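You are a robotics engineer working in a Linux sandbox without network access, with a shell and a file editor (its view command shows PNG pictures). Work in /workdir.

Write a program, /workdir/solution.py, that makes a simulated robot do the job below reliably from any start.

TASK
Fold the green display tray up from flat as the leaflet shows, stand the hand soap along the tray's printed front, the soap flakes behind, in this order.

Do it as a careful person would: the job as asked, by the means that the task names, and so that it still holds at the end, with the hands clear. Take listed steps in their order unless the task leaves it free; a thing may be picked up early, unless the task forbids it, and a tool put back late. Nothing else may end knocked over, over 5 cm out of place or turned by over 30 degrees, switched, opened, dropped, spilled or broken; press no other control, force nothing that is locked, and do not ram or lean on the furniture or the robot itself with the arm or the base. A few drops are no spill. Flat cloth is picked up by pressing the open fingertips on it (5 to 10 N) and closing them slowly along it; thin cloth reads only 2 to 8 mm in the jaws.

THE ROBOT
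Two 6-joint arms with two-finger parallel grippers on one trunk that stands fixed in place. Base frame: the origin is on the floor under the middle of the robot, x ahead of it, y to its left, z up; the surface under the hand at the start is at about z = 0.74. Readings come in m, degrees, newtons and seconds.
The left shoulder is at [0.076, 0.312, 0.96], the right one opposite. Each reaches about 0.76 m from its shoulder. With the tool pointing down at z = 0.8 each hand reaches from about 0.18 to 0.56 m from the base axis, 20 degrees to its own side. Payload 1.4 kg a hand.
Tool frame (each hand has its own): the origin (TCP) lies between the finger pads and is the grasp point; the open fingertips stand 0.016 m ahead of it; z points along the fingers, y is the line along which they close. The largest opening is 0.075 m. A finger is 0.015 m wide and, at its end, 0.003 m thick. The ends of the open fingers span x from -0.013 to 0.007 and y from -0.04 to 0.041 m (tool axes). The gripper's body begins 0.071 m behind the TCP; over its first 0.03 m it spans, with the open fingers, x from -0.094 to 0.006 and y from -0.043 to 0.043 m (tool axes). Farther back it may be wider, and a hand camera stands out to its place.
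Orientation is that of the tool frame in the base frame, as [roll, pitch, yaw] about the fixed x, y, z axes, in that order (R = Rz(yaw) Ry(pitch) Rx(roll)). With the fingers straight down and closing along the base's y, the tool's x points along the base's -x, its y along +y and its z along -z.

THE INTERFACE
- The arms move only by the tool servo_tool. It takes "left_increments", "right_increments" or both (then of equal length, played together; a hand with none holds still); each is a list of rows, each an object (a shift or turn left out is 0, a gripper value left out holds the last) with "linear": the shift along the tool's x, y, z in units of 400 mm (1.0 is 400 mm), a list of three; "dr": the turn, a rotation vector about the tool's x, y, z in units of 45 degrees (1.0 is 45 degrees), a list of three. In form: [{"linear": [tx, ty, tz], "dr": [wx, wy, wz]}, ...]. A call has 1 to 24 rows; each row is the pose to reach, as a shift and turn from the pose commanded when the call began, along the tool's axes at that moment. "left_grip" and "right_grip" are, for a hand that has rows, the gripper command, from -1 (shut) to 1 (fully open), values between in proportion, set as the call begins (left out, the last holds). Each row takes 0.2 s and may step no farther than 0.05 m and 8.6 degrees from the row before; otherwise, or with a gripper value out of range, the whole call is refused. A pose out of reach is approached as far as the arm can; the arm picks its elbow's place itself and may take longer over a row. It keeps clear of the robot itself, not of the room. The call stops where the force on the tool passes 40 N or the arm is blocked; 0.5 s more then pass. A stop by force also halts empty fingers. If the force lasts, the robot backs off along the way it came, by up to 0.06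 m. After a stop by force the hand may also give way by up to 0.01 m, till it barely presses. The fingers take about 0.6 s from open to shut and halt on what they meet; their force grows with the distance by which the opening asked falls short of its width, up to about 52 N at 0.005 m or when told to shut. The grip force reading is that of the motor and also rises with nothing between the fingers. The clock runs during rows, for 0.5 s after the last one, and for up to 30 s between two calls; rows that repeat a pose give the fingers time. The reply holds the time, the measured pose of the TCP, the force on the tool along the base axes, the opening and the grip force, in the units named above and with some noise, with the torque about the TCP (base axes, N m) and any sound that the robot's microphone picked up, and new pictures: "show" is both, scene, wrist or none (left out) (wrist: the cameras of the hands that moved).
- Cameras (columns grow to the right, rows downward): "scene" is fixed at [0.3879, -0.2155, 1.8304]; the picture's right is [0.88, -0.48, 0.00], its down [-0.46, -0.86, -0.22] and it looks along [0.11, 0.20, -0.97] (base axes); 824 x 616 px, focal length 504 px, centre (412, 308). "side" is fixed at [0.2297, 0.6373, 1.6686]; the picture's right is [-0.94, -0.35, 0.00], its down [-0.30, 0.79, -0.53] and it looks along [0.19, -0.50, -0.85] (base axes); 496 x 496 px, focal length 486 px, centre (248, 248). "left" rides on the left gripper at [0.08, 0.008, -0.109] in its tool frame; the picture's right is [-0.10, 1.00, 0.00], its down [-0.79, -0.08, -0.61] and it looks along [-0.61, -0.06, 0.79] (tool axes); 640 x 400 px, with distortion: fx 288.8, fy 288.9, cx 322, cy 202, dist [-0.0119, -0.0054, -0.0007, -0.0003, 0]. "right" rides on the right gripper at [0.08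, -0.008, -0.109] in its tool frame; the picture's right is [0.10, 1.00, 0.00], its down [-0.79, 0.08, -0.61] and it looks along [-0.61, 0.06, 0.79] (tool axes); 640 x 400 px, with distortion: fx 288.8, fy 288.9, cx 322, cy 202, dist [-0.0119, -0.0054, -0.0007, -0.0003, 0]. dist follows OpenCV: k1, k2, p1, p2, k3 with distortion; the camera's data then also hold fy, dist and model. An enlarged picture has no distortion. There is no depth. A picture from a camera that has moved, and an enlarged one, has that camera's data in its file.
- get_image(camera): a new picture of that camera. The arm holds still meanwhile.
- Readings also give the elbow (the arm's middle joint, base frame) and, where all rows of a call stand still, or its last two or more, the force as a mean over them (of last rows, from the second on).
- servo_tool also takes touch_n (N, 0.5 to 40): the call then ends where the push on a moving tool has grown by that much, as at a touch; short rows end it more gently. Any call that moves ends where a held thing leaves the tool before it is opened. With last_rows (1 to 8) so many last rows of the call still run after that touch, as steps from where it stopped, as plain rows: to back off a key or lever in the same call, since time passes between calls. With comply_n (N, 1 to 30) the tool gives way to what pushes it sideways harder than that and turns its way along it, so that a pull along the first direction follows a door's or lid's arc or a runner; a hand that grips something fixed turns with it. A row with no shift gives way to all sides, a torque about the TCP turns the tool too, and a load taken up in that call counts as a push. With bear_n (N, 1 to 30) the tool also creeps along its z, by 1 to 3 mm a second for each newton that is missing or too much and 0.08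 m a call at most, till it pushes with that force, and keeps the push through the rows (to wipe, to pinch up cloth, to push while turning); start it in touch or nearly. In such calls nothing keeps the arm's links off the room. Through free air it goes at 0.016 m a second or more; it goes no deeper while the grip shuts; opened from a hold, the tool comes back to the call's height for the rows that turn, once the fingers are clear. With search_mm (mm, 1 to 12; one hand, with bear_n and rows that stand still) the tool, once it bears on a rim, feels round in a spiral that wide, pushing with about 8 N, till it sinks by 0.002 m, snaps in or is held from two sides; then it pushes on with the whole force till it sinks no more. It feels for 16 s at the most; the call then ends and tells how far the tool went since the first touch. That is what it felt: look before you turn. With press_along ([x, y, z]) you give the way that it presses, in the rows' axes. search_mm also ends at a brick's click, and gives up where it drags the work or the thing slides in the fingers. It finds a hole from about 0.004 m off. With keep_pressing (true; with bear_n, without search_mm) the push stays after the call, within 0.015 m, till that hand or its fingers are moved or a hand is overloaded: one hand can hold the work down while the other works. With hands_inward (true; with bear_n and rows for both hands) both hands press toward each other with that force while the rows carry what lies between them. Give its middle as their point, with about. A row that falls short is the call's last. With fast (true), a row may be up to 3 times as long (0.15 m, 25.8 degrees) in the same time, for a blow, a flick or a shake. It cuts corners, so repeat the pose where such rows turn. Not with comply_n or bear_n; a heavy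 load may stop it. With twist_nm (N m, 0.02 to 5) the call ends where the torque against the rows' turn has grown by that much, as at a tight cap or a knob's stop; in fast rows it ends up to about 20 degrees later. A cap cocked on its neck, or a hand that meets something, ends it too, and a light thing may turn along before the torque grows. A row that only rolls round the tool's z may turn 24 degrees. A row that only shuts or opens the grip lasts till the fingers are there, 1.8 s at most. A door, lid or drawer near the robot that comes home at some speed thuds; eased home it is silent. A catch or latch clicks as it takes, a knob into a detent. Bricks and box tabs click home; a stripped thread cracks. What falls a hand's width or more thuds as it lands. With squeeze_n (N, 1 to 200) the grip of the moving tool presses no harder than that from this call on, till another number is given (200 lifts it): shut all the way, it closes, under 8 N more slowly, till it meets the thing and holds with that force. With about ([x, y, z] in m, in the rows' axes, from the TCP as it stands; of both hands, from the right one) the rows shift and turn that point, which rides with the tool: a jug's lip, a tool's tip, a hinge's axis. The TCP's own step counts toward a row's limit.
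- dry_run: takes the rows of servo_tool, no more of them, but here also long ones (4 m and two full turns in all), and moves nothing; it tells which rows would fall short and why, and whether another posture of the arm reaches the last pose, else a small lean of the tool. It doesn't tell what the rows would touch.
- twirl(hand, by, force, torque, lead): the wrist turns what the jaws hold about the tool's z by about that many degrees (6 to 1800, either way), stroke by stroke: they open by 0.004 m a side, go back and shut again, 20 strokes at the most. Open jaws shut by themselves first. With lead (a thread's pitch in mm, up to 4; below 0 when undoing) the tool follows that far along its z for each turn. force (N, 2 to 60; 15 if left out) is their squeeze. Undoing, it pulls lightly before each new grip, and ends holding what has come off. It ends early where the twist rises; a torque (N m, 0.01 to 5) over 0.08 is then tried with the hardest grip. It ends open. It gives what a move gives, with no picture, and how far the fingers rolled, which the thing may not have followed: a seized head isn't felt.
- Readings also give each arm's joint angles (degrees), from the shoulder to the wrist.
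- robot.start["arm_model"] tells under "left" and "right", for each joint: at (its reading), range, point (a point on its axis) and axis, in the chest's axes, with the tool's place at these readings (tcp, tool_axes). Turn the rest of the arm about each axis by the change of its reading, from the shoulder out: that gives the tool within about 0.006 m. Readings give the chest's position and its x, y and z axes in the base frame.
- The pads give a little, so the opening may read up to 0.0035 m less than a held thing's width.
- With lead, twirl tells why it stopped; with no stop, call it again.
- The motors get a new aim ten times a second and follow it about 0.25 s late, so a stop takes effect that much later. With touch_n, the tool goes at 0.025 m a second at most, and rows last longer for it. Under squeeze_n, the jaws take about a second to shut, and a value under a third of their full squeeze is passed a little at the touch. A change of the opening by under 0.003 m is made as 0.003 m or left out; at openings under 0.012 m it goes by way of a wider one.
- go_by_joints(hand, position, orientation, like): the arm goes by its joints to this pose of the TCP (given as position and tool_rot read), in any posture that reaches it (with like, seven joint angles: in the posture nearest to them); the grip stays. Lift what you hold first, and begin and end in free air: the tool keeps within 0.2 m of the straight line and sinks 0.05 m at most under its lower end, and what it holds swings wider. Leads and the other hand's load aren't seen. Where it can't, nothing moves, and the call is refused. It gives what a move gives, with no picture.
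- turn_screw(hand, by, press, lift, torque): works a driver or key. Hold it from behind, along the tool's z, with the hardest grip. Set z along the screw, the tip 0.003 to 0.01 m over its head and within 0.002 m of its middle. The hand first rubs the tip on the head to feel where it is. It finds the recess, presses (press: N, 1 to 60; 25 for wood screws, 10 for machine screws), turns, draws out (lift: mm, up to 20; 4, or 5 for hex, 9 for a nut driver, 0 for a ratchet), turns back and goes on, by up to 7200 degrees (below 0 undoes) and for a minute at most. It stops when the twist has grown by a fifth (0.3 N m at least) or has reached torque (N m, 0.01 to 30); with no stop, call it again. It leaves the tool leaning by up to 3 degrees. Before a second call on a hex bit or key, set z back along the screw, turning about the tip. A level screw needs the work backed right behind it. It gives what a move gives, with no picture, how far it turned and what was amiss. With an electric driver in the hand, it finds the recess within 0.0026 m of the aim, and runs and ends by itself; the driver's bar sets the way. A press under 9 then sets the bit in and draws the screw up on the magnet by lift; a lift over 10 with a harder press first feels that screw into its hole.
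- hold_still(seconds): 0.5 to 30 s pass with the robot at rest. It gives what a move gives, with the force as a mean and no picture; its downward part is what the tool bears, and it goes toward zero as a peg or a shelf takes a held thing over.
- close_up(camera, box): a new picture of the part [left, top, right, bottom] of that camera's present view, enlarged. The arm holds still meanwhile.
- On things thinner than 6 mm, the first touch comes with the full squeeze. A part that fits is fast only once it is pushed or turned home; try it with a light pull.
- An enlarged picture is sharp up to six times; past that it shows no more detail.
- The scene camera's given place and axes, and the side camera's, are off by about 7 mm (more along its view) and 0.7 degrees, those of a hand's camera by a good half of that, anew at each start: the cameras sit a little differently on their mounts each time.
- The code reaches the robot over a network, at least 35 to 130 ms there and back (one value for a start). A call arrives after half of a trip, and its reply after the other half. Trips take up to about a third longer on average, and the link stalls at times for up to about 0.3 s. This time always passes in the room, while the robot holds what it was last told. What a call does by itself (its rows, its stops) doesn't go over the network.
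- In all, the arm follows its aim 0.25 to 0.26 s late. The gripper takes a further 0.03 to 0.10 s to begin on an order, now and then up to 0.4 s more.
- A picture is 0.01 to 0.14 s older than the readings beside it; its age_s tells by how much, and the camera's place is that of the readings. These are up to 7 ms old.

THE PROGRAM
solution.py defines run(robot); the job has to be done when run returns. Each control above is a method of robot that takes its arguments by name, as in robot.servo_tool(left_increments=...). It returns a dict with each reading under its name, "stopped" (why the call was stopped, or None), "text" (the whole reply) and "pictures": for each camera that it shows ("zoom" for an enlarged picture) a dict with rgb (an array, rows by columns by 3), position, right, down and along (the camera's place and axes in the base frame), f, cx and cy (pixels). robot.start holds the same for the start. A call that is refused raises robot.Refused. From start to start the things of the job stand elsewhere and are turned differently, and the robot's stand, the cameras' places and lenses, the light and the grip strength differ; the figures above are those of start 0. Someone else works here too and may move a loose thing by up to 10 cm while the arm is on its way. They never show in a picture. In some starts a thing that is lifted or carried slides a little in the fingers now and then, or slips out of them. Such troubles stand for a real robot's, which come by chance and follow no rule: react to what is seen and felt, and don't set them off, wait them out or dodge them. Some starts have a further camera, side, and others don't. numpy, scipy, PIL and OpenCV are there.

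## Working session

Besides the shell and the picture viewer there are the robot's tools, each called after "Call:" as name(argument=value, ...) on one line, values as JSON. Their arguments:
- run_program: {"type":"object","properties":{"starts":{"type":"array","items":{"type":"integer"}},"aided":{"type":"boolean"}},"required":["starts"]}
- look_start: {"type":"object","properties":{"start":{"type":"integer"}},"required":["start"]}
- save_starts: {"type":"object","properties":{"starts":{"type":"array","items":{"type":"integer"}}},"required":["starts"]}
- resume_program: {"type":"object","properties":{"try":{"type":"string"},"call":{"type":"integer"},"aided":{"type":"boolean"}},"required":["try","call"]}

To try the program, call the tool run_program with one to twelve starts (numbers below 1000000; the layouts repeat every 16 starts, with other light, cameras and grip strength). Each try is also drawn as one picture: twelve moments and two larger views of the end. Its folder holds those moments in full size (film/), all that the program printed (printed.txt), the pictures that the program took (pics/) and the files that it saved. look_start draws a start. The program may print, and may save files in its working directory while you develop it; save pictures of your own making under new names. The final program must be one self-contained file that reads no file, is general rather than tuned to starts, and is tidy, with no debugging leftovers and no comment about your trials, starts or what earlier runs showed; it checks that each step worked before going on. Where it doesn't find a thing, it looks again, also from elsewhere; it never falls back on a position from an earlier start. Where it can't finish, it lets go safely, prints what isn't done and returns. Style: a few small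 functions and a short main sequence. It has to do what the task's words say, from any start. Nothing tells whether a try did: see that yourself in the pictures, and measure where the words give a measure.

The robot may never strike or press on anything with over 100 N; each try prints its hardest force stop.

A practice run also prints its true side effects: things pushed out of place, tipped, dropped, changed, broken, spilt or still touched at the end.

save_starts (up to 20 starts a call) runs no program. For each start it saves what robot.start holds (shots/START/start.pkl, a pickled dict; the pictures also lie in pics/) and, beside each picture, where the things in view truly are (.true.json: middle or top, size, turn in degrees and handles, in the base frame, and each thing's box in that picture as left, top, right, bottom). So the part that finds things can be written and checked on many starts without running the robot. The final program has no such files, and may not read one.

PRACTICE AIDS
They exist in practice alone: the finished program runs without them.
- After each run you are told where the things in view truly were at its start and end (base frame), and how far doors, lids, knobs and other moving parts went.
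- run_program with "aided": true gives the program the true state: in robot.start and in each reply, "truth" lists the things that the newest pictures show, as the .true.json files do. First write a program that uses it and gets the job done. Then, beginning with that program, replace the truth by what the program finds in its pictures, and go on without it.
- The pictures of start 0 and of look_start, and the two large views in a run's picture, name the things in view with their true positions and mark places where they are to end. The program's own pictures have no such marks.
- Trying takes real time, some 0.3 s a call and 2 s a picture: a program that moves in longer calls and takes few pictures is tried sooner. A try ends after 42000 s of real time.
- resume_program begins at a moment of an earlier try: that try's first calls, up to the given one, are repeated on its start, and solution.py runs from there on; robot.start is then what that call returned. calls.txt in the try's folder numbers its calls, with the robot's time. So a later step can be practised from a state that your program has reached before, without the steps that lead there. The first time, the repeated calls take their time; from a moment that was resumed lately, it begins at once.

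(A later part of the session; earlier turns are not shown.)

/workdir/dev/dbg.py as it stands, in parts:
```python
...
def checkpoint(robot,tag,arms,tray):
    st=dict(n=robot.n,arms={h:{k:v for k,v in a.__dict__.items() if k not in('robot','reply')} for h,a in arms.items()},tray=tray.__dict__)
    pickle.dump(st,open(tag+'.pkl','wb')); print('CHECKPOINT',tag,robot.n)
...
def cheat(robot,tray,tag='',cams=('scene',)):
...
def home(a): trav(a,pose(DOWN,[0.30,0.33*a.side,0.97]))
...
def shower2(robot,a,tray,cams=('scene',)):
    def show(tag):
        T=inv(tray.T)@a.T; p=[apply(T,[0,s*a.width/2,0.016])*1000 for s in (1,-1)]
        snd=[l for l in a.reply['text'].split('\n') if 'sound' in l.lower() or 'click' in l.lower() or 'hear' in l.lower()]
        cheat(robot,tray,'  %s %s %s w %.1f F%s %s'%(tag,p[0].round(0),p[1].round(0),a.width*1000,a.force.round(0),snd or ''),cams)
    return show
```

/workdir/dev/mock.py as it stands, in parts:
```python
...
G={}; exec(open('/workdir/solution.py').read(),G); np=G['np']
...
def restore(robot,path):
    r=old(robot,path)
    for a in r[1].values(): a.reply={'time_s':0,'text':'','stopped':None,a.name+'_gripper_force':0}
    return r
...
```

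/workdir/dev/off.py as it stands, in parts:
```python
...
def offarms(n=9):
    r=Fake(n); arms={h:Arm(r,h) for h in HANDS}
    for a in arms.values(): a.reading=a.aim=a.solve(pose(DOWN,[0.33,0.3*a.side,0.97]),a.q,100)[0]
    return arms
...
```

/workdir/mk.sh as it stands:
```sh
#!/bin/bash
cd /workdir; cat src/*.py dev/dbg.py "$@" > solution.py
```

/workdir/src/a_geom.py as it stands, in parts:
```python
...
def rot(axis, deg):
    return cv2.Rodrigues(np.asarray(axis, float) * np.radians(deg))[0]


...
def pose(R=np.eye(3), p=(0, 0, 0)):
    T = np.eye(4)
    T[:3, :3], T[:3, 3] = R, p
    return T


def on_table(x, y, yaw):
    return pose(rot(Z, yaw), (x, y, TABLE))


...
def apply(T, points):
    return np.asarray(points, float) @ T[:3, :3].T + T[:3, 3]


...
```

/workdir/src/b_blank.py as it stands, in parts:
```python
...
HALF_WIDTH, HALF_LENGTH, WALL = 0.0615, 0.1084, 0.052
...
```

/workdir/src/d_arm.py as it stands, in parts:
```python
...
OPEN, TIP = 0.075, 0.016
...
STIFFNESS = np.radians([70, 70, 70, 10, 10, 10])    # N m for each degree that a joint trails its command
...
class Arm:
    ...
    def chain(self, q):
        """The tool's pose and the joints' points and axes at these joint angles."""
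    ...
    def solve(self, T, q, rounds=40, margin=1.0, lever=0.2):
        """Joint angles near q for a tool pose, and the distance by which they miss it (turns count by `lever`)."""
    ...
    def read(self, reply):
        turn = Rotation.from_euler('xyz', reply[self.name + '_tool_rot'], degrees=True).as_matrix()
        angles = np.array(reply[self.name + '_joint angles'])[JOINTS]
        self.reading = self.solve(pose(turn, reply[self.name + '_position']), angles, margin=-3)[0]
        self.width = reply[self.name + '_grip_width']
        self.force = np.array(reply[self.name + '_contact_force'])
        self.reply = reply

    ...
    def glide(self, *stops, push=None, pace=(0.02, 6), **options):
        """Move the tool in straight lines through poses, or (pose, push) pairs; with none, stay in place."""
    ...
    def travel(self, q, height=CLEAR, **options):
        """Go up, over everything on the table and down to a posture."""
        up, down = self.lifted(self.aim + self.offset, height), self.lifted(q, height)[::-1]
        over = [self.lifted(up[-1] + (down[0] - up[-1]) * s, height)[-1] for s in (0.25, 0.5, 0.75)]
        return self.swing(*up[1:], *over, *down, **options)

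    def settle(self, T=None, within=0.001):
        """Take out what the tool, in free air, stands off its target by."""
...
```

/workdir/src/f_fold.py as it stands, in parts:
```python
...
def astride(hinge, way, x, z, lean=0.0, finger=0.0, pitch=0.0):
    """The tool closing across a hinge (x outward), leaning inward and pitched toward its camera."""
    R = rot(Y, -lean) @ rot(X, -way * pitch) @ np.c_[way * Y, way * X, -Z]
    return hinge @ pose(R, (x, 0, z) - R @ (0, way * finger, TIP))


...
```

```bash
cd /workdir; for f in x8 x16 x17 x18 x19 x20 x21; do echo "#### $f"; cat dev/$f.py; done; cat dev/mock.py dev/off.py
```

```text
#### x8
def run(robot):
    robot,arms,tray=restore(robot,'038_start9/drag')
    a=arms['right']; c=a.side
    for s in (-1,1):
        way=c*s; name=('wall',s)
        def hinge(T=None,u=0.06): return (tray.T if T is None else T)@pose(np.c_[s*X,s*Y,Z],(s*HALF_WIDTH,u*c,CARD))
        for k in range(8):
            th=tray.angles[name]
            if th>62: break
            H=hinge(); show=shower(robot,a,H,way,tray)
            top=most_lean(a,lambda l: astride(H,way,-0.016,0,l,-0.03),45)
            out=most_lean(a,lambda l: astride(H,way,0.065,0.03,l,0.025),-20)
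            print('top',top,'out',out)
            if th-out<40:
                trav(a,astride(H,way,0.02,0.06),0.09 if k==0 else 0,grip=OPEN); stroke(a,H,way,WALL,min(top,16+2*th))
            else:
                out=max(out,min(0,th-55)); grip_wall(a,H,way,th,out,show)
                r=apply(inv(H)@a.T,TIP*Z)[2]/cosd(out)
                H=hinge(on_table(0.37,0.0,-28)); show=shower(robot,a,H,way,tray)
                roll_wall(a,H,way,r,out,50,show); let_go(a)
            cheat(robot,tray,'',('scene',a.name))
    home(a); cheat(robot,tray,'',('scene','side')); checkpoint(robot,'walls',arms,tray)
#### x16
def run(robot):
    robot,arms,tray=restore(robot,'040_start9/clear')
    L,R=arms['left'],arms['right']
    a=R; c=a.side
    for k,s in enumerate((-1,1)):
        way=c*s; top=50
        def hinge(T): return T@pose(np.c_[s*X,s*Y,Z],(s*HALF_WIDTH,0.06*c,CARD))
        H=hinge(tray.T); th=tray.angles['wall',s]; l=th-90
        if k==0: trav(a,astride(H,way,0.02,0.12,-15))
        grip_wall(a,H,way,th,l)
        H=hinge(on_table(0.372,0,-28))
        at=lambda lean: astride(H,way,-0.034*sind(lean),0.034*cosd(lean),lean)
        a.glide(at(l),push=-2*Z)
        a.glide(*map(at,np.linspace(l,top,9)),push=-9*Z,pace=(0.01,7),hold=1)
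        robot.hold_still(seconds=15)
        a.glide(*map(at,np.linspace(top,-3,9)),push=-3*Z)
        if k==1: H=hinge(on_table(0.38,0,0)); a.glide(at(-3),push=-2*Z)
        let_go(a); cheat(robot,tray,'rest',('scene','side',a.name))
    checkpoint(robot,'upright',arms,tray)
    for a,b,e in ((L,R,1),(R,L,-1)):
        if e>0: b.glide(raised(b.target,0.04))
        hold_floor(b,tray,e,0.045 if e>0 else 0.045,height=0.12 if e>0 else 0.19)
        for s in (-1,1): fold_ear(a,tray,s,e)
        cheat(robot,tray,'ears',('scene','side',a.name))
        if e>0: home(a); unpin(b,0.07); home(b)
    home(a); unpin(b,0.02); cheat(robot,tray,'',('scene','side')); checkpoint(robot,'ears',arms,tray)
    hold_floor(b,tray,e,0.01,height=0)
    H=tray.T@pose(np.c_[e*Y,-e*X,Z],(-0.003,e*TOP_HINGE,CARD)); show=shower2(robot,a,tray,('scene','side',a.name))
    trav(a,astride(H,e,0.02,0.06),grip=OPEN)
    for top in (27,27): stroke(a,H,e,FLAP_END-TOP_HINGE,top,lambda t: t=='sq' or show(t)); show('rest')
    checkpoint(robot,'stroked',arms,tray)
    fold_end(a,tray,e,show)
    home(a); unpin(b,0.07); home(b)
    cheat(robot,tray,'',('scene','side')); checkpoint(robot,'end',arms,tray)
#### x17
def run(robot):
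    robot,arms,tray=restore(robot,'051_start9/stroked')
    a,b,e=arms['right'],arms['left'],-1
    show=shower2(robot,a,tray,('scene','side',a.name))
    crease_top(a,tray,e,show)
    checkpoint(robot,'creased',arms,tray)
    fold_end(a,tray,e,show)
    home(a); unpin(b,0.07); home(b)
    cheat(robot,tray,'',('scene','side')); checkpoint(robot,'end',arms,tray)
#### x18
def zoom(robot,cam,P,half,name):
    p=Picture(robot.get_image(camera=cam)['pictures'][cam]); c=p.project(apply(inv(p.T),P)[None])[0]
    h,w=p.green.shape; c=np.clip(c,half,(w-half,h-half))
    r=robot.close_up(camera=cam,box=[int(c[0]-half),int(c[1]-half),int(c[0]+half),int(c[1]+half)])
    cv2.imwrite(name+'.png',cv2.resize(np.asarray(r['pictures']['zoom']['rgb'])[...,::-1],(500,500)))
def run(robot):
    robot,arms,tray=restore(robot,'052_start9/creased')
    a,b,e=arms['right'],arms['left'],-1
    sh=shower2(robot,a,tray,('scene','side',a.name))
    def show(t):
        if t=='near': checkpoint(robot,'near',arms,tray)
        if t in('near','pinched'):
            sh(t); print(a.reply['text'][:900])
            for cam in ('left','side','right'): zoom(robot,cam,apply(tray.T,(-0.032,-0.1,0.005)),45,'z_%s_%s'%(t,cam))
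        if t=='pinched':
            robot.hold_still(seconds=10); sh('dwelt')
            for w in (0.013,0.016,0.013):
                a.glide(grip=w,squeeze_n=200,hold=4); sh('w')
            a.glide(grip=0,squeeze_n=200,hold=4); sh('hard')
            raise SystemExit
    try: fold_end(a,tray,e,show)
    except SystemExit: pass
#### x19
def run(robot):
    robot,arms,tray=restore(robot,'053_start9/near')
    a,b,e=arms['right'],arms['left'],-1
    sh=shower2(robot,a,tray,('scene','side',a.name))
    a.glide(grip=0,squeeze_n=20,hold=7); sh('pinched')
    robot.hold_still(seconds=10)
    a.glide(grip=0.016,squeeze_n=200,hold=4); sh('16')
    a.glide(grip=0.03,hold=4); sh('30')
    a.glide(raised(a.target,0.07)); sh('free')
    T=astride(tray.T@pose(np.c_[-X,-Y,Z]),1,0,0.057)@pose(p=(0,0,0)); T=pose(p=tray.T[:3,1]*e*0.102)@T
    print(T); b.forget_command(); unpin(b,0.1); home(b)
    trav(a,raised(T,0.02),0.09,grip=0.06); a.settle()
    a.glide(T)
    for f in (10,16,22,28,33):
        a.glide(push=-f*Z,hold=2); print({k:v for k,v in a.reply.items() if 'left' not in k and 'right' not in k and 'chest' not in k and k not in('text','pictures','truth')}); sh('F%d'%f)
    unpin(a,0.05); sh('free'); home(a); checkpoint(robot,'locked',arms,tray)
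#### x20
def run(robot):
    robot,arms,tray=restore(robot,'052_start9/creased')
    a,b,e=arms['right'],arms['left'],-1
    sh=shower2(robot,a,tray,('scene','side',a.name)); sb=shower2(robot,b,tray,('scene','side',a.name))
    fold_end(a,tray,e,sh)
    a.glide(grip=0,squeeze_n=20,hold=7); sh('pinched')
    b.forget_command(); unpin(b,0.1); home(b)
    D=pose(p=(-0.01,0.09,0)); a.glide(D@a.target,push=-2*Z); tray.place[:2]+=D[:2,3]; sh('slid')
    checkpoint(robot,'pinched',arms,tray)
    T=astride(tray.T@pose(np.c_[X,Y,Z],(0.04,e*0.101,0)),1,0,0.057,-12,0,8)
    trav(b,raised(T,0.02),0.12,grip=0); b.settle()
    b.glide(T); sb('touch')
    for f in (8,14,20,26,32):
        b.glide(push=-f*Z,hold=2); sb('F%d'%f)
    unpin(b,0.02); home(b)
    a.glide(grip=0.03,squeeze_n=200,push=0,hold=4); a.glide(a.target@pose(p=-0.07*Z)); sh('free'); home(a); checkpoint(robot,'locked',arms,tray)
#### x21
def zoom(robot,cam,P,half,name):
    p=Picture(robot.get_image(camera=cam)['pictures'][cam]); c=p.project(apply(inv(p.T),P)[None])[0]
    h,w=p.green.shape; c=np.clip(c,half,(w-half,h-half))
    r=robot.close_up(camera=cam,box=[int(c[0]-half),int(c[1]-half),int(c[0]+half),int(c[1]+half)])
    cv2.imwrite(name+'.png',cv2.resize(np.asarray(r['pictures']['zoom']['rgb'])[...,::-1],(500,500)))
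def run(robot):
    robot,arms,tray=restore(robot,'055_start9/pinched')
    a,b,e=arms['right'],arms['left'],-1
    sh=shower2(robot,a,tray,('scene','side',a.name)); sb=shower2(robot,b,tray,('scene','side',a.name))
    D=pose(p=(0,0.035,0)); a.glide(D@a.target,push=-2*Z); tray.place[:2]+=D[:2,3]; sh('slid')
    a.glide(grip=0.0125,squeeze_n=200,hold=3); sh('loose')
    T=astride(tray.T@pose(np.c_[X,Y,Z],(0.05,e*0.101,0)),1,0,0.057,-16,0,8)
    trav(b,raised(T,0.02),0.12,grip=0); b.settle()
    b.glide(T)
    for f in (10,20,28,34):
        b.glide(push=-f*Z,hold=2); sb('F%d'%f)
    for w in (0.016,0.02,0.0125,0.0):
        a.glide(grip=w,hold=3); sh('w')
    print(a.reply['text'][-300:]); print([k for k in a.reply])
    unpin(b,0.02); sh('eased')
    for k,(P,R) in enumerate((((0.03,0.21,0.003),0),((0.03,0.101,0.003),0))):
        P=apply(tray.T,P); C=pose(rot(X,0)@np.c_[[0,1,0],[-0.79,0,-0.61],[0.61,0,-0.79]]*[-1,1,1],P-0.145*np.array([0.61,0,-0.79]))
        T=pose(DOWN,P+(0.03,0,0.045+0.04*k))
        trav(b,T,0.12,grip=OPEN); zoom(robot,'left',P,45,'z%d'%k)
    home(b)
# runs solution.py's run() against a kinematic stand-in, to catch errors and unreachable poses
import sys,os
os.chdir('/tmp')
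G={}; exec(open('/workdir/solution.py').read(),G); np=G['np']
def play(self,steps,hold=1,grip=None,**o):
    for q,p in steps: self.command(q,p)
    self.reading=self.aim
    if grip is not None: self.width=max(grip,0.002)
    return True
G['Arm'].play=play
G['cheat']=lambda robot,tray,tag='',cams=():print(tag) if '-v' in sys.argv else None
G['checkpoint']=lambda *a:None
G["zoom"]=lambda *a:None
old=G['restore']
def restore(robot,path):
    r=old(robot,path)
    for a in r[1].values(): a.reply={'time_s':0,'text':'','stopped':None,a.name+'_gripper_force':0}
    return r
G['restore']=restore
class R:
    start={}; Refused=Exception
    def hold_still(s,**k): pass
G['run'](R()); print('mock ok')
import pickle,json,sys,time,glob,os
for f in sorted(glob.glob('/workdir/src/*.py')): exec(open(f).read())
exec(open('/workdir/dev/dbg.py').read())
class Fake:
    def __init__(s,n): s.start=pickle.load(open(f'/workdir/shots/{n}/start.pkl','rb'))
def offarms(n=9):
    r=Fake(n); arms={h:Arm(r,h) for h in HANDS}
    for a in arms.values(): a.reading=a.aim=a.solve(pose(DOWN,[0.33,0.3*a.side,0.97]),a.q,100)[0]
    return arms
def load(path):
    d=json.load(open(path[:-4]+'.json')); d['rgb']=cv2.imread(path)[:,:,::-1]; return Picture(d)
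```

```bash
cd /workdir; cat runs/056_start9/printed.txt | cut -c1-220; ls runs/056_start9 runs/056_start9/pics runs/056_start9/film; cat runs/053_start9/printed.txt | cut -c1-220
```

```text
  slid [-18. -97.  15.] [ -18. -105.   15.] w 8.6 F[-3. -5.  7.]  [0.377, 0.114] -92.0 tilt 1 BW=84 FW=83 LBE=89 LFE=85 RBE=90 RFE=90 RIW=110 ROW=90 RWT=70
  loose [-19. -94.  12.] [ -19. -107.   12.] w 12.8 F[-0. -4.  3.]  [0.376, 0.112] -92.0 BW=84 FW=83 LBE=89 LFE=85 RBE=90 RFE=90 RIW=105 ROW=90 RWT=71
IK 0.00614337509017032 [ 37.  69.  31.  87.  74. -55.]
  F10 [  51. -102.   57.] [  51. -102.   57.] w 0.0 F[-6.  5. 12.]  [0.376, 0.112] -92.0 BW=84 FW=83 LBE=89 LFE=85 RBE=90 RFE=90 RIW=105 ROW=90 RWT=71
  F20 [  51. -102.   55.] [  51. -102.   55.] w 0.0 F[-3.  2. 26.]  [0.376, 0.112] -92.0 BW=84 FW=83 LBE=89 LFE=85 RBE=90 RFE=90 RIW=105 ROW=90 RWT=71
stop left None ['w 1 (row 1: the arm would meet the other arm; short by 0.016 m and 1.0 degrees)']
  F28 [  51. -102.   55.] [  51. -102.   55.] w 0.0 F[-3.  2. 24.]  [0.376, 0.112] -92.0 BW=84 FW=83 LBE=89 LFE=85 RBE=90 RFE=90 RIW=105 ROW=90 RWT=71
stop left None ['w 1 (row 1: the arm would meet the other arm; short by 0.022 m and 1.0 degrees)']
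  F34 [  51. -102.   55.] [  51. -102.   55.] w 0.0 F[-2.  2. 24.]  [0.376, 0.112] -92.0 BW=84 FW=83 LBE=89 LFE=85 RBE=90 RFE=90 RIW=105 ROW=90 RWT=71
  w [-21. -92.   9.] [ -21. -108.    9.] w 16.0 F[-1. -2.  2.]  [0.376, 0.112] -92.0 BW=84 FW=83 LBE=89 LFE=85 RBE=90 RFE=90 RIW=105 ROW=90 RWT=71
  w [-22. -91.   8.] [ -21. -111.    8.] w 19.8 F[-1. -4.  3.]  [0.376, 0.112] -92.0 BW=84 FW=83 LBE=89 LFE=85 RBE=90 RFE=90 RIW=106 ROW=90 RWT=70
  w [-22. -94.   7.] [ -22. -107.    8.] w 12.8 F[-2. -4.  3.] ['heard: click, click'] [0.376, 0.112] -92.0 BW=86 FW=84 LBE=88 LFE=85 RBE=90 RFE=90 RIW=96 ROW=90 RWT=83
  w [-22. -95.   8.] [ -22. -104.    8.] w 8.6 F[-2. -4.  3.]  [0.376, 0.112] -92.0 BW=88 FW=87 LBE=88 LFE=85 RBE=90 RFE=90 RIW=86 ROW=90 RWT=94
086
right_gripper_force: 50.3
right_joint angles: [54.8, 36.6, 0.0, 113.6, 7.2, 117.9, 50.2]
right_elbow: [0.1618, -0.1551, 1.1721]
right joints allow a turn about the tool's z of: [60.0, 0.0]
chest position: [-0.0001, 0.0, 0.96]
chest axes: [[1.0, 0.0, 0.0003], [0.0, 1.0, 0.0], [-0.0003, 0.0, 1.0]]
['stopped', 'text', 'time_s', 'left_position', 'left_tool_rot', 'left_contact_force', 'left_mean force', 'left_torque', 'left_grip_width', 'left_gripper_force', 'left_joint angles', 'left_elbow', 'right_position', 'right
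Traceback (most recent call last):
  File "solution.py", line 893, in run
    unpin(b,0.02); sh('eased')
    ~~~~~^^^^^^^^
  File "solution.py", line 664, in unpin
    arm.glide((T, 0), (raised(T, height), 0))
    ~~~~~~~~~^^^^^^^^^^^^^^^^^^^^^^^^^^^^^^^^
  File "solution.py", line 479, in glide
    raise Trouble(f'the {self.name} arm cannot reach that far')
<run_path>.Trouble: the left arm cannot reach that far
runs/056_start9:
calls.txt
film
film.png
pics
printed.txt
solution.py

runs/056_start9/film:
00_614s.png
01_648s.png
02_657s.png
03_659s.png
04_669s.png
05_671s.png
06_673s.png
07_674s.png
08_676s.png
09_678s.png
10_680s.png
11_680s.png

runs/056_start9/pics:
444_right.json
444_right.png
446_scene.json
446_scene.png
447_side.json
447_side.png
448_right.json
448_right.png
450_scene.json
450_scene.png
451_side.json
451_side.png
452_right.json
452_right.png
459_scene.json
459_scene.png
460_side.json
460_side.png
461_right.json
461_right.png
463_scene.json
463_scene.png
464_side.json
464_side.png
465_right.json
465_right.png
467_scene.json
467_scene.png
468_side.json
468_side.png
469_right.json
469_right.png
471_scene.json
471_scene.png
472_side.json
472_side.png
473_right.json
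473_right.png
475_scene.json
475_scene.png
476_side.json
476_side.png
477_right.json
477_right.png
479_scene.json
479_scene.png
480_side.json
480_side.png
481_right.json
481_right.png
483_scene.json
483_scene.png
484_side.json
484_side.png
485_right.json
485_right.png
487_scene.json
487_scene.png
488_side.json
488_side.png
489_right.json
489_right.png
stop right stopped in row 3 (right hand): the held thing left the tool; the commanded pose is now the measured one []
CHECKPOINT near 362
  near [ -9. -93.  18.] [  -9. -107.   18.] w 14.1 F[ 5.  4. -2.]  [0.382, -0.003] -92.0 BW=84 FW=83 LBE=89 LFE=85 RBE=89 RFE=89 RIW=98 ROW=89 RWT=74
time_s: 627.9
left_position: [0.3614, 0.0107, 0.7563]
left_tool_rot: [-156.1, 0.8, 177.7]
left_contact_force: [-0.3, 0.0, 1.0]
left_mean force: [-0.34, 0.32, 0.84]
left_torque: [-0.01, 0.07, -0.06]
left_grip_width: 0.0
left_gripper_force: 37.6
left_joint angles: [32.9, 44.7, 0.0, 100.5, 21.5, 70.0, 32.8]
left_elbow: [0.2331, 0.188, 1.1479]
right_position: [0.3653, -0.1045, 0.7769]
right_tool_rot: [176.5, -0.7, 178.1]
right_contact_force: [5.4, 4.5, -1.5]
right_mean force: [5.02, 4.3, -0.82]
right_torque: [0.0, 0.05, -0.06]
right_grip_width: 0.0141
right_gripper_force: 5.7
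right_joint angles: [27.6, 39.9, 0.0, 99.3, 39.7, 86.6, 29.6]
right_elbow: [0.228, -0.2122, 1.163]
right joints allow a turn about the tool's z of: [90.0, -150.0]
chest position: [0.0002, 0.0, 0.96]
chest axes: [[1.0, 0.0, 0.0], [0.0, 1.0, 0.0], [0.0, 0.0, 1.0]]
  pinched [ -11. -100.   17.] [ -11. -109.   17.] w 9.0 F[ 4.  2. -1.]  [0.384, -0.004] -92.0 BW=84 FW=83 LBE=89 LFE=85 RBE=90 RFE=90 RIW=110 ROW=90 RWT=70
time_s: 630.8
left_position: [0.3615, 0.0106, 0.7563]
left_tool_rot: [-156.1, 0.8, 177.7]
left_contact_force: [-0.3, -0.4, 1.9]
left_mean force: [-0.27, 0.23, 1.11]
left_torque: [0.02, 0.06, 0.02]
left_grip_width: 0.0
left_gripper_force: 37.6
left_joint angles: [32.9, 44.7, 0.0, 100.5, 21.5, 70.0, 32.8]
left_elbow: [0.2331, 0.188, 1.1479]
right_position: [0.3657, -0.1064, 0.7767]
right_tool_rot: [176.3, -0.5, 178.2]
right_contact_force: [3.6, 2.3, -1.2]
right_mean force: [4.0, 3.51, -0.99]
right_torque: [-0.03, 0.12, -0.07]
right_grip_width: 0.009
right_gripper_force: 17.7
right_joint angles: [27.3, 39.6, 0.0, 99.8, 39.3, 86.5, 29.2]
right_elbow: [0.2269, -0.214, 1.1631]
right joints allow a turn about the tool's z of: [90.0, -150.0]
chest position: [0.0002, 0.0, 0.96]
chest axes: [[1.0, 0.0, 0.0], [0.0, 1.0, 0.0], [0.0, 0.0, 1.0]]
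  dwelt [-13. -99.  17.] [ -13. -108.   17.] w 9.0 F[ 4.  2. -1.]  [0.384, -0.004] -92.0 BW=84 FW=83 LBE=89 LFE=85 RBE=90 RFE=90 RIW=110 ROW=90 RWT=70
  w [-13. -99.  18.] [ -13. -112.   17.] w 12.8 F[ 4.  2. -1.]  [0.384, -0.004] -92.0 BW=84 FW=83 LBE=89 LFE=85 RBE=90 RFE=90 RIW=109 ROW=90 RWT=70
  w [-12. -98.  17.] [ -12. -114.   17.] w 16.0 F[ 2.  2. -2.]  [0.384, -0.004] -92.0 BW=84 FW=83 LBE=89 LFE=85 RBE=90 RFE=90 RIW=109 ROW=90 RWT=70
  w [-12. -99.  17.] [ -12. -112.   17.] w 13.1 F[ 2.  1. -2.]  [0.384, -0.004] -92.0 BW=84 FW=83 LBE=89 LFE=85 RBE=90 RFE=90 RIW=109 ROW=90 RWT=70
  hard [ -12. -101.   18.] [ -12. -110.   17.] w 8.6 F[3. 2. 0.]  [0.384, -0.005] -93.0 BW=84 FW=83 LBE=88 LFE=85 RBE=90 RFE=90 RIW=110 ROW=90 RWT=70
```

View /workdir/v/top16.png

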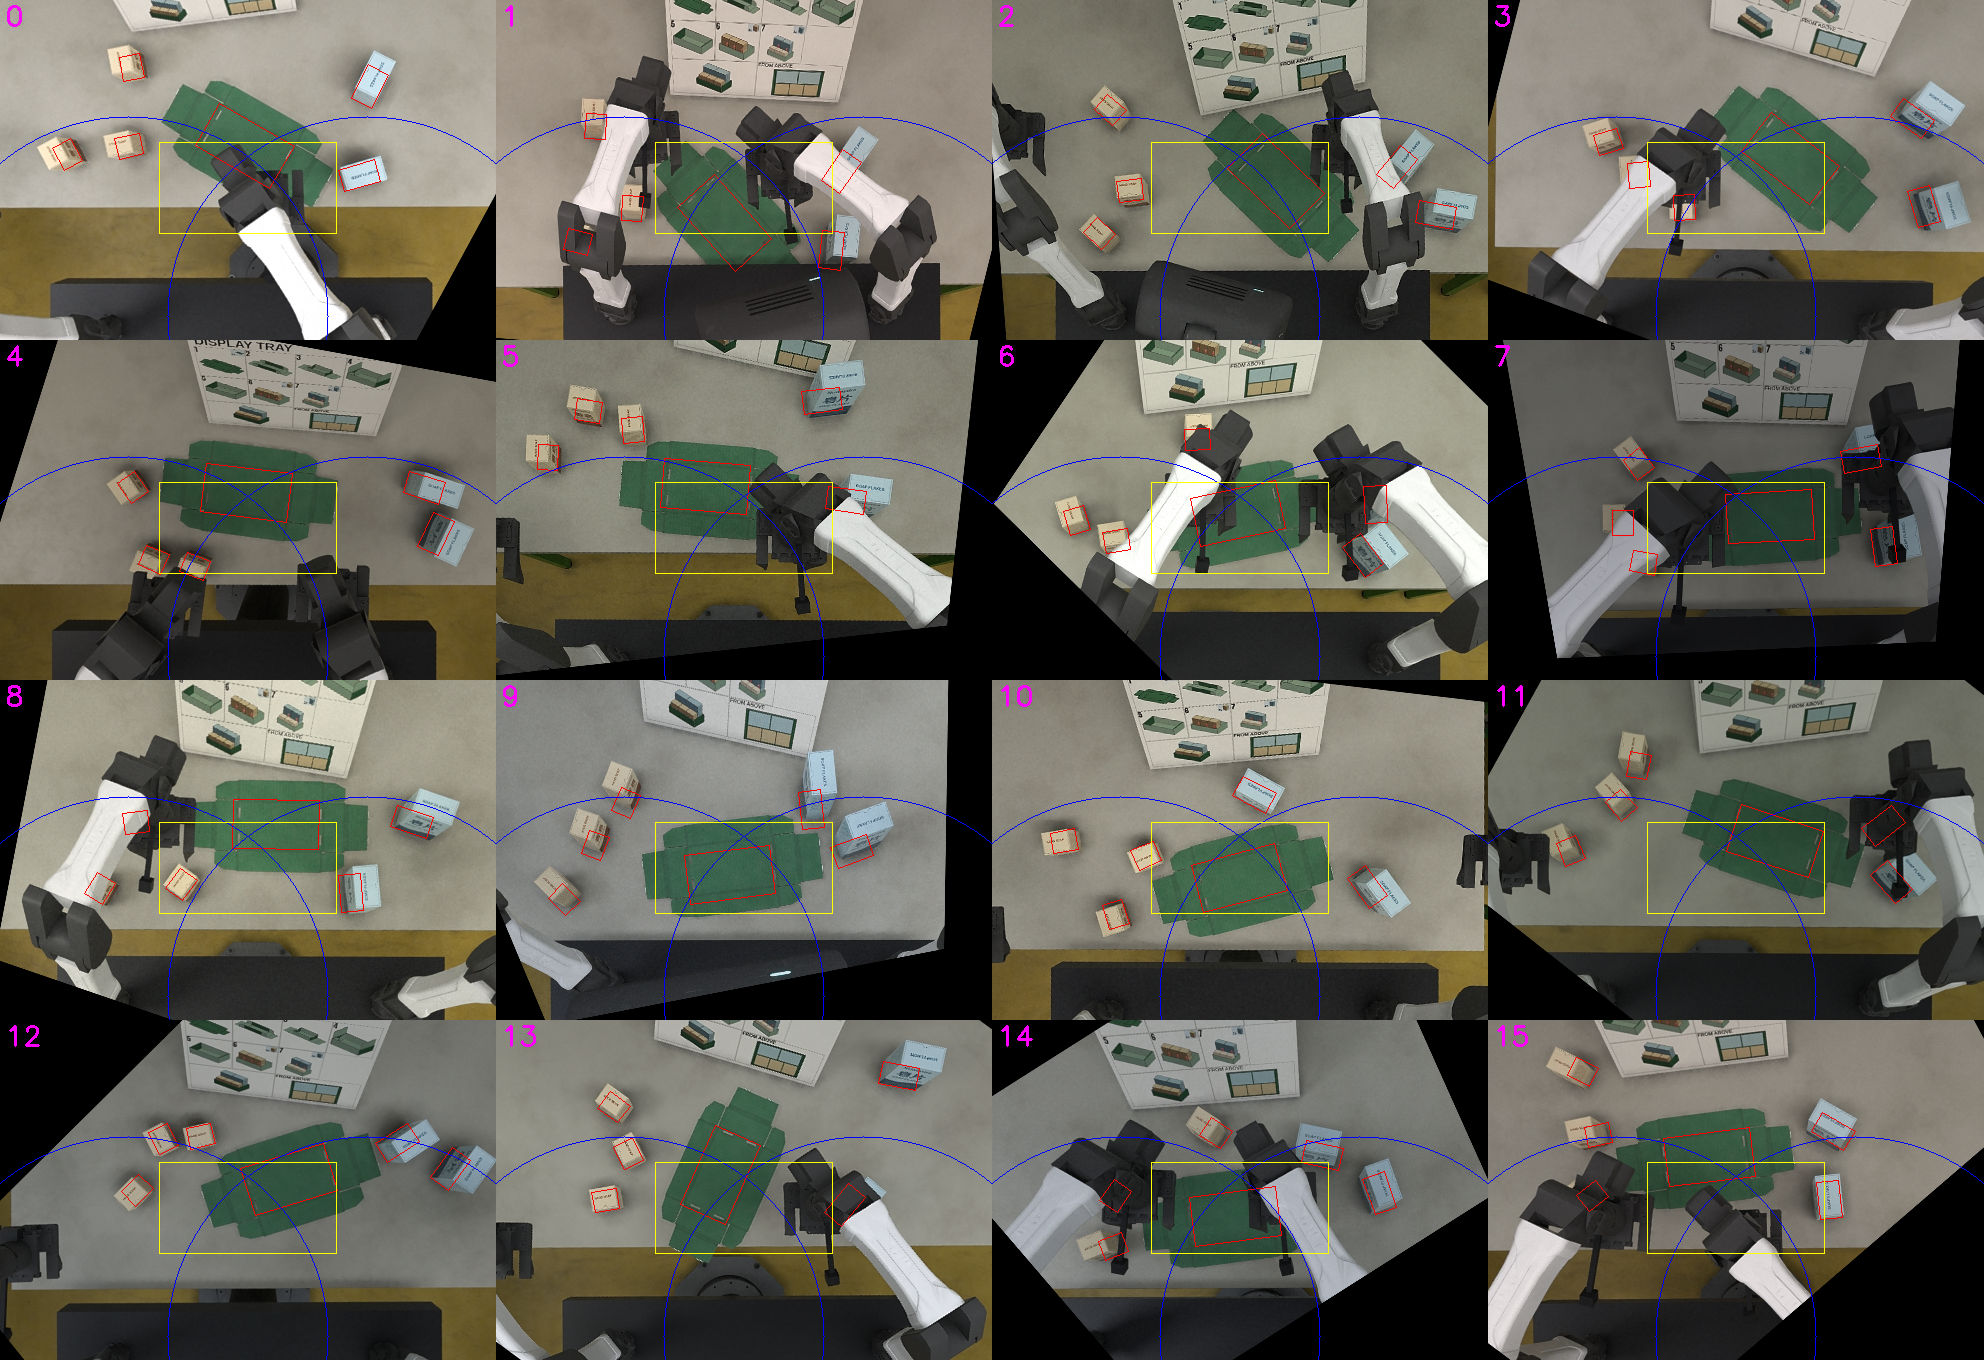

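```bash
cd /workdir; ls v | tr '\n' ' '; cat runs/052_start9/printed.txt | cut -c1-200; cat runs/054_start9/printed.txt | cut -c1-200 | tail -30; cat runs/055_start9/printed.txt | cut -c1-200 | tail -30
```

```text
a.png b.png top16.png   under [  -6. -174.   32.] [  -6. -202.    4.] w 40.0 F[ 4. -4. -4.]  [0.38, -0.006] -92.0 BW=84 FW=83 LBE=89 LFE=85 RBE=86 RFE=88 RIW=19
  lifted [  -4. -103.   64.] [  -4. -140.   48.] w 40.3 F[-6. -5.  2.]  [0.38, -0.006] -92.0 BW=84 FW=83 LBE=89 LFE=85 RBE=86 RFE=88 RIW=19 ROW=57 RWT=3
  clamped [  -4. -133.   52.] [  -4. -135.   51.] w 2.2 F[ 0. -2.  8.]  [0.38, -0.006] -92.0 BW=84 FW=83 LBE=89 LFE=85 RBE=86 RFE=88 RIW=4 ROW=63
  rolled [  -6. -126.   54.] [  -6. -128.   55.] w 2.2 F[-6. -6.  3.]  [0.38, -0.006] -92.0 BW=84 FW=83 LBE=89 LFE=85 RBE=86 RFE=88 RIW=31 ROW=70 RWT=15
  dwelt [  -6. -126.   54.] [  -6. -128.   55.] w 2.2 F[-6. -6.  3.]  [0.38, -0.006] -92.0 BW=84 FW=83 LBE=89 LFE=85 RBE=86 RFE=88 RIW=31 ROW=70 RWT=15
  creased [  -5. -125.  122.] [  -5. -174.  113.] w 49.6 F[-1.  1. -3.]  [0.38, -0.006] -92.0 BW=84 FW=83 LBE=89 LFE=85 RBE=86 RFE=88 RIW=14 ROW=36 RWT=5
CHECKPOINT creased 354
  up [ -13. -100.   86.] [ -13. -138.   63.] w 44.5 F[ 0. -2. -4.]  [0.38, -0.007] -92.0 BW=84 FW=83 LBE=89 LFE=85 RBE=89 RFE=89 RIW=17 ROW=89 RWT=7
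  over [-14. -80.  74.] [ -14. -122.   58.] w 44.8 F[-6. -3.  3.]  [0.38, -0.007] -92.0 BW=84 FW=83 LBE=89 LFE=85 RBE=92 RFE=92 RIW=35 ROW=91 RWT=23
  level [-14. -72.  47.] [ -15. -116.   40.] w 44.8 F[-4. -4.  4.]  [0.38, -0.007] -92.0 BW=84 FW=83 LBE=89 LFE=85 RBE=92 RFE=92 RIW=35 ROW=91 RWT=70
  down [-15. -70.  34.] [ -15. -109.   34.] w 39.7 F[-4. -3.  4.]  [0.38, -0.007] -92.0 BW=84 FW=84 LBE=89 LFE=85 RBE=90 RFE=92 RIW=42 ROW=90 RWT=82
stop right stopped in row 3 (right hand): the held thing left the tool; the commanded pose is now the measured one []
  lower [-13. -75.  21.] [ -13. -109.   21.] w 33.9 F[ 0. -0.  2.]  [0.38, -0.007] -92.0 BW=84 FW=84 LBE=89 LFE=85 RBE=90 RFE=92 RIW=58 ROW=90 RWT=85
  low [-11. -86.  16.] [ -11. -109.   16.] w 23.0 F[4. 4. 2.]  [0.38, -0.006] -92.0 BW=85 FW=85 LBE=89 LFE=85 RBE=90 RFE=91 RIW=70 ROW=90 RWT=90
  near [-10. -93.  17.] [ -10. -107.   16.] w 14.1 F[ 6.  4. -1.]  [0.381, -0.003] -92.0 BW=84 FW=83 LBE=89 LFE=85 RBE=89 RFE=89 RIW=98 ROW=89 RWT=74
  pinched [ -11. -101.   17.] [ -11. -110.   17.] w 9.0 F[ 6.  3. -0.]  [0.382, -0.003] -92.0 BW=84 FW=83 LBE=89 LFE=85 RBE=90 RFE=90 RIW=110 ROW=90 RWT=70
  pressed [ -12. -101.   15.] [ -12. -110.   15.] w 9.0 F[ 5.  3. 11.]  [0.382, -0.003] -92.0 BW=84 FW=83 LBE=89 LFE=85 RBE=90 RFE=90 RIW=110 ROW=90 RWT=70
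  open [-11. -93.  10.] [ -11. -123.   10.] w 30.1 F[ 1.  2. -3.]  [0.382, -0.016] -92.0 BW=84 FW=83 LBE=88 LFE=85 RBE=89 RFE=89 RIW=88 ROW=88 RWT=68
  free [-12. -84.  83.] [ -11. -114.   83.] w 29.8 F[ 0.  0. -3.]  [0.381, -0.017] -93.0 BW=84 FW=83 LBE=88 LFE=85 RBE=86 RFE=88 RIW=62 ROW=51 RWT=47
 [0.381, -0.017] -93.0 BW=84 FW=83 LBE=88 LFE=85 RBE=86 RFE=88 RIW=62 ROW=51 RWT=47
CHECKPOINT end 404
  pinched [ -9. -97.  18.] [  -9. -106.   17.] w 9.0 F[ 6.  3. -0.]  [0.383, -0.003] -92.0 BW=84 FW=83 LBE=89 LFE=85 RBE=90 RFE=90 RIW=110 ROW=90 RWT=70
  16 [-12. -97.  17.] [ -12. -114.   17.] w 16.3 F[ 1.  2. -0.]  [0.383, -0.007] -92.0 BW=84 FW=83 LBE=88 LFE=85 RBE=89 RFE=89 RIW=101 ROW=89 RWT=68
  30 [-12. -86.  18.] [ -12. -117.   17.] w 30.4 F[ 3.  2. -1.]  [0.383, -0.01] -92.0 BW=84 FW=83 LBE=88 LFE=85 RBE=89 RFE=89 RIW=89 ROW=88 RWT=66
  free [-13. -88.  83.] [ -13. -118.   83.] w 30.1 F[-1. -1. -2.]  [0.382, -0.01] -93.0 BW=84 FW=83 LBE=88 LFE=85 RBE=86 RFE=88 RIW=65 ROW=52 RWT=47
[[-0.0523 -0.9986  0.      0.3767]
 [-0.9986  0.0523  0.     -0.1119]
 [ 0.      0.     -1.      0.813 ]
 [ 0.      0.      0.      1.    ]]
{'stopped': None, 'time_s': 663.2}
  F10 [-30. -99.  55.] [  30. -100.   55.] w 60.2 F[ 1.  1. 13.]  [0.382, -0.01] -93.0 BW=84 FW=83 LBE=88 LFE=85 RBE=86 RFE=90 RIW=71 ROW=51 RWT=48
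{'stopped': None, 'time_s': 664.6}
  F16 [-30. -97.  53.] [ 30. -98.  53.] w 60.2 F[ 0.  2. 19.]  [0.382, -0.01] -93.0 BW=84 FW=84 LBE=88 LFE=85 RBE=92 RFE=95 RIW=76 ROW=55 RWT=44
{'stopped': None, 'time_s': 666.1}
  F22 [-31. -94.  51.] [ 29. -95.  51.] w 60.2 F[-4.  2. 25.]  [0.382, -0.01] -93.0 BW=85 FW=85 LBE=88 LFE=85 RBE=96 RFE=100 RIW=76 ROW=58 RWT=44
{'stopped': None, 'time_s': 667.5}
  F28 [-34. -96.  45.] [ 26. -97.  45.] w 60.2 F[-2.  2. 29.]  [0.382, -0.01] -93.0 BW=86 FW=86 LBE=88 LFE=85 RBE=97 RFE=101 RIW=77 ROW=58 RWT=44
{'stopped': None, 'time_s': 668.9}
  F33 [-34. -96.  45.] [ 26. -97.  44.] w 60.2 F[-2.  2. 35.]  [0.382, -0.01] -93.0 BW=86 FW=86 LBE=88 LFE=85 RBE=97 RFE=101 RIW=77 ROW=58 RWT=44
  free [ -32. -100.  108.] [  29. -101.  108.] w 60.2 F[ 0.  1. -2.]  [0.382, -0.01] -93.0 BW=84 FW=83 LBE=88 LFE=85 RBE=86 RFE=88 RIW=65 ROW=52 RWT=44
CHECKPOINT locked 412
  level [ -7. -70.  55.] [  -7. -114.   47.] w 44.8 F[5. 2. 1.]  [0.38, -0.007] -92.0 BW=84 FW=83 LBE=89 LFE=85 RBE=92 RFE=92 RIW=36 ROW=91 RWT=66
  low [-16. -83.  12.] [ -16. -108.   12.] w 25.9 F[-2.  2.  5.]  [0.38, -0.007] -92.0 BW=84 FW=84 LBE=89 LFE=85 RBE=89 RFE=89 RIW=76 ROW=89 RWT=86
  set [-16. -83.  12.] [ -16. -108.   12.] w 25.9 F[-2.  2.  5.]  [0.38, -0.007] -92.0 BW=84 FW=84 LBE=89 LFE=85 RBE=89 RFE=89 RIW=76 ROW=89 RWT=86
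stop right stopped in row 3 (right hand): the held thing left the tool; the commanded pose is now the measured one []
  quick [-13. -96.  16.] [ -13. -107.   16.] w 10.6 F[-2.  0.  1.]  [0.38, -0.007] -92.0 BW=84 FW=83 LBE=89 LFE=85 RBE=90 RFE=90 RIW=106 ROW=90 RWT=70
  pinched [-13. -98.  16.] [ -13. -106.   16.] w 8.6 F[-1. -1. -0.]  [0.38, -0.007] -92.0 BW=84 FW=83 LBE=89 LFE=85 RBE=90 RFE=90 RIW=110 ROW=90 RWT=70
  slid [-11. -99.  16.] [ -11. -107.   16.] w 8.6 F[-1. -5.  6.]  [0.377, 0.08] -92.0 tilt 1 BW=84 FW=83 LBE=89 LFE=85 RBE=90 RFE=90 RIW=110 ROW=90 RWT=70
CHECKPOINT pinched 385
IK 0.002545923266158406 [ 41.  72.  25.  87.  76. -50.]
  touch [  40. -101.   59.] [  40. -101.   59.] w 0.0 F[-3.  2.  5.]  [0.376, 0.08] -92.0 BW=84 FW=83 LBE=89 LFE=85 RBE=90 RFE=90 RIW=110 ROW=90 RWT=70
  F8 [  41. -100.   57.] [  41. -100.   57.] w 0.0 F[ 1.  0. 15.]  [0.376, 0.08] -92.0 BW=84 FW=83 LBE=89 LFE=85 RBE=90 RFE=90 RIW=110 ROW=90 RWT=70
  F14 [  41. -101.   56.] [  41. -101.   56.] w 0.0 F[-6.  3. 20.]  [0.376, 0.08] -92.0 BW=84 FW=83 LBE=89 LFE=85 RBE=90 RFE=90 RIW=110 ROW=90 RWT=71
  F20 [  40. -100.   54.] [  40. -100.   54.] w 0.0 F[-0. -0. 25.]  [0.376, 0.08] -92.0 BW=84 FW=83 LBE=89 LFE=85 RBE=90 RFE=90 RIW=109 ROW=90 RWT=71
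stop left None ['w 1 (row 1: the arm would meet the other arm; short by 0.024 m and 2.0 degrees)']
  F26 [  40. -100.   54.] [  40. -100.   54.] w 0.0 F[-1. -1. 26.]  [0.376, 0.08] -92.0 BW=84 FW=83 LBE=89 LFE=85 RBE=90 RFE=90 RIW=109 ROW=90 RWT=71
stop left None ['w 1 (row 1: the arm would meet the other arm; short by 0.021 m and 1.0 degrees)']
  F32 [  40. -100.   54.] [  40. -100.   54.] w 0.0 F[-1. -0. 26.]  [0.376, 0.08] -92.0 BW=84 FW=83 LBE=89 LFE=85 RBE=90 RFE=90 RIW=109 ROW=90 RWT=71
stop right None ["ow 3 (row 3: the arm would meet the robot's body; short by 0.019 m and 0.0 degrees)"]
  free [-39. -78.  46.] [ -39. -108.   45.] w 29.8 F[ 3.  3. -3.]  [0.352, 0.076] -91.0 tilt 6 BW=84 FW=83 LBE=88 LFE=85 RBE=89 RFE=89 RIW=90 ROW=88 RWT=67
CHECKPOINT locked 422
```

View /workdir/runs/056_start9/film.png

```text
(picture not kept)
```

```bash
cd /workdir; cat > dev/an9.py <<'E'
exec(open('/workdir/dev/off.py').read())
arms=offarms(); a=arms['right']; b=arms['left']; e=-1
print(a.limits.T)
def lead(a,q,push):
    T,pts,ax=a.chain(q); return q+np.cross(ax,apply(T,TIP*Z)-pts)@push/STIFFNESS
for xc in (0.37,0.42):
  H=on_table(xc,0,0)@pose(np.c_[e*Y,-e*X,Z],(0,e*HALF_LENGTH,0))
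  print('xc',xc)
  for p in (35,45,55,62):
    for yaw in (0,20,-20):
        R=rot(Z,yaw)@rot(Y,p)@np.c_[-X,Y,-Z]; T=H@pose(R,np.array((-0.015,0,0.057))-R@(0,0,TIP))
        q,m=a.solve(T,a.q,200); print(' B1',p,yaw,q.round(0),round(m,4),lead(a,q,-25*Z).round(0))
  for l in (45,55,65,72):
    T=astride(H,e,-0.015,0.057,-l); q,m=a.solve(T,a.q,200); print(' B2',l,q.round(0),round(m,4),lead(a,q,-25*Z).round(0))
  for l in (15,25,40):
    for x,z in ((-0.05,0.075),(-0.01,0.01)):
      T=astride(H,e,x,z,l); q,m=b.solve(T,b.q,200); print(' pusher',l,q.round(0),round(m,4))
E
python3 dev/an9.py
```

```text
[[-148.  -88.    2.  -88.    2. -118.]
 [ 173.  118.  175.   88.  178.  118.]]
xc 0.37
 B1 35 0 [ 12.  29. 126.  17.  56. 105.] 0.0 [ 12.  36. 130.  22.  75. 105.]
 B1 35 20 [ 12.  39. 107.  40.  55.  80.] 0.0 [ 12.  46. 110.  36.  75.  80.]
 B1 35 -20 [ 10.  24. 136.   5.  57. 117.] 0.0323 [ 10.  31. 140.  15.  75. 117.]
 B1 45 0 [  9.  34. 127.  11.  46. 102.] 0.0 [  9.  40. 131.  16.  68. 102.]
 B1 45 20 [  9.  45. 104.  42.  46.  74.] 0.0 [  9.  51. 107.  35.  68.  74.]
 B1 45 -20 [  7.  28. 140.  -7.  48. 117.] 0.0304 [  7.  35. 144.   4.  69. 117.]
 B1 55 0 [  6.  39. 128.   5.  35. 100.] 0.0 [  6.  46. 131.   9.  60. 100.]
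 B1 55 20 [  7.  52. 100.  46.  37.  67.] 0.0 [  7.  58. 102.  37.  60.  67.]
 B1 55 -20 [  4.  34. 142. -18.  39. 117.] 0.0318 [  4.  41. 145.  -7.  61. 117.]
 B1 62 0 [  5.  44. 127.   0.  28. 100.] 0.0 [  5.  50. 130.   4.  54. 100.]
 B1 62 20 [ 6. 57. 96. 52. 31. 61.] 0.0 [ 6. 64. 98. 41. 54. 61.]
 B1 62 -20 [  3.  40. 142. -25.  33. 117.] 0.0349 [  3.  46. 144. -15.  56. 117.]
 B2 45 [ 12.  34. 115.  19.  46.  17.] 0.0 [ 12.  41. 118.  19.  65.  13.]
 B2 55 [  9.  38. 116.  13.  36.  16.] 0.0 [  9.  44. 120.  12.  58.  11.]
 B2 65 [  7.  42. 118.   6.  26.  15.] 0.0 [  7.  49. 120.   5.  49.  10.]
 B2 72 [  5.  46. 118.  -0.  19.  17.] 0.0 [  5.  52. 120.  -1.  43.  11.]
 pusher 15 [41. 48. 72. 50. 79. 42.] 0.0
 pusher 15 [45. 60. 65. 44. 79. 46.] 0.0
 pusher 25 [38. 43. 84. 36. 71. 41.] 0.0
 pusher 25 [42. 55. 78. 29. 72. 45.] 0.0
 pusher 40 [34. 40. 99. 17. 58. 42.] 0.0
 pusher 40 [38. 52. 93.  7. 60. 46.] 0.0
xc 0.42
 B1 35 0 [ 10.  37. 112.  24.  56. 103.] 0.0 [ 10.  44. 116.  29.  75. 103.]
 B1 35 20 [10. 48. 90. 48. 56. 78.] 0.0 [10. 55. 94. 44. 75. 78.]
 B1 35 -20 [ 10.  31. 124.  11.  58. 117.] 0.0281 [ 10.  38. 128.  21.  76. 117.]
 B1 45 0 [  7.  40. 113.  19.  45. 100.] 0.0 [  7.  48. 117.  23.  68. 100.]
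 B1 45 20 [ 8. 53. 87. 52. 46. 73.] 0.0 [ 8. 61. 90. 44. 68. 73.]
 B1 45 -20 [  7.  34. 127.  -0.  49. 117.] 0.0273 [  7.  41. 132.  11.  69. 117.]
 B1 55 0 [  5.  45. 114.  14.  35.  99.] 0.0 [  5.  53. 117.  17.  60.  99.]
 B1 55 20 [ 6. 60. 82. 57. 37. 66.] 0.0 [ 6. 67. 85. 47. 60. 66.]
 B1 55 -20 [  4.  39. 129. -10.  40. 117.] 0.0299 [  4.  46. 133.   1.  62. 117.]
 B1 62 0 [  4.  49. 113.  10.  28.  98.] 0.0 [  4.  56. 116.  13.  54.  98.]
 B1 62 20 [ 5. 66. 77. 63. 32. 60.] 0.0 [ 5. 73. 80. 52. 54. 60.]
 B1 62 -20 [  3.  43. 129. -16.  33. 117.] 0.0338 [  3.  50. 133.  -6.  56. 117.]
 B2 45 [11. 43. 99. 27. 46. 15.] 0.0 [ 11.  50. 103.  27.  65.  11.]
 B2 55 [  8.  45. 101.  22.  36.  14.] 0.0 [  8.  53. 105.  21.  57.   9.]
 B2 65 [  6.  49. 102.  16.  26.  14.] 0.0 [  6.  57. 105.  15.  49.   8.]
 B2 72 [  5.  52. 103.  11.  19.  15.] 0.0 [  5.  60. 106.   9.  43.   9.]
 pusher 15 [38. 59. 51. 60. 78. 39.] 0.0
 pusher 15 [41. 73. 39. 58. 79. 42.] 0.0
 pusher 25 [35. 53. 67. 46. 70. 38.] 0.0
 pusher 25 [38. 65. 59. 40. 71. 41.] 0.0
 pusher 40 [31. 48. 83. 26. 57. 38.] 0.0
 pusher 40 [35. 60. 77. 18. 58. 42.] 0.0
```

```bash
cd /workdir; cp -r src dev/src_056; cat > dev/x22.py <<'E'
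def run(robot):
    robot,arms,tray=restore(robot,'051_start9/stroked')
    a,b,e=arms['right'],arms['left'],-1
    sa=shower2(robot,a,tray,('scene','side',a.name)); sb=shower2(robot,b,tray,('scene','side',b.name))
    def hinge(v): return tray.T@pose(np.c_[e*Y,-e*X,Z],(v,e*HALF_LENGTH,0))
    H=hinge(-0.02); G=hinge(0.012)
    def at(x,z,lean,push=(0,0)): return astride(H,e,x/1000,z/1000,-lean),H[:3,:3]@(push[0],0,push[1])
    def bt(x,z,push=(0,0)): return astride(G,e,x/1000,z/1000,33,0,10),G[:3,:3]@(push[0],0,push[1])
    a.travel(a.solve(at(128,30,55)[0],a.q,80)[0],0.05,grip=0,squeeze_n=200); a.settle(within=0.002)
    a.glide(at(125,4,55),at(102,4,55),pace=(0.008,6)); sa('under')
    a.glide(at(94,25,55),at(74,52,55),at(41,71,58),pace=(0.01,6)); sa('lifted')
    a.glide(at(3,76,65,(-2,0)),pace=(0.01,6)); sa('up')
    a.glide(at(-8,68,72,(-5,-2)),pace=(0.005,6)); sa('over')
    a.glide(at(-16,62,72,(-5,-6)),pace=(0.005,6)); sa('level')
    for f in (12,18):
        a.glide(at(-16,60,72,(-5,-f)),hold=2); sa('F%d'%f)
    checkpoint(robot,'pressed',arms,tray)
    b.glide((b.target,0),bt(-100,80),bt(-40,80),pace=(0.015,6)); sb('above')
    b.glide(bt(-38,42,(0,-1)),bt(-29,22,(2,-1)),pace=(0.008,6)); sb('down')
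    b.glide(bt(-18,14,(4,0)),pace=(0.005,6)); sb('near')
    for f in (6,9,12):
        b.glide(bt(-11.5,13,(f,0)),pace=(0.002,6),hold=2); sb('P%d'%f)
    a.glide(at(-16,60,72,(-5,-25)),hold=2); sa('F25')
    b.glide(bt(-40,20),bt(-50,90)); a.glide(at(-16,62,72),at(0,90,60)); sa('free')
    home(b); home(a); cheat(robot,tray,'',('scene','side')); checkpoint(robot,'locked',arms,tray)
E
./mk.sh dev/x22.py; python3 dev/mock.py
```

```text
mock ok
```

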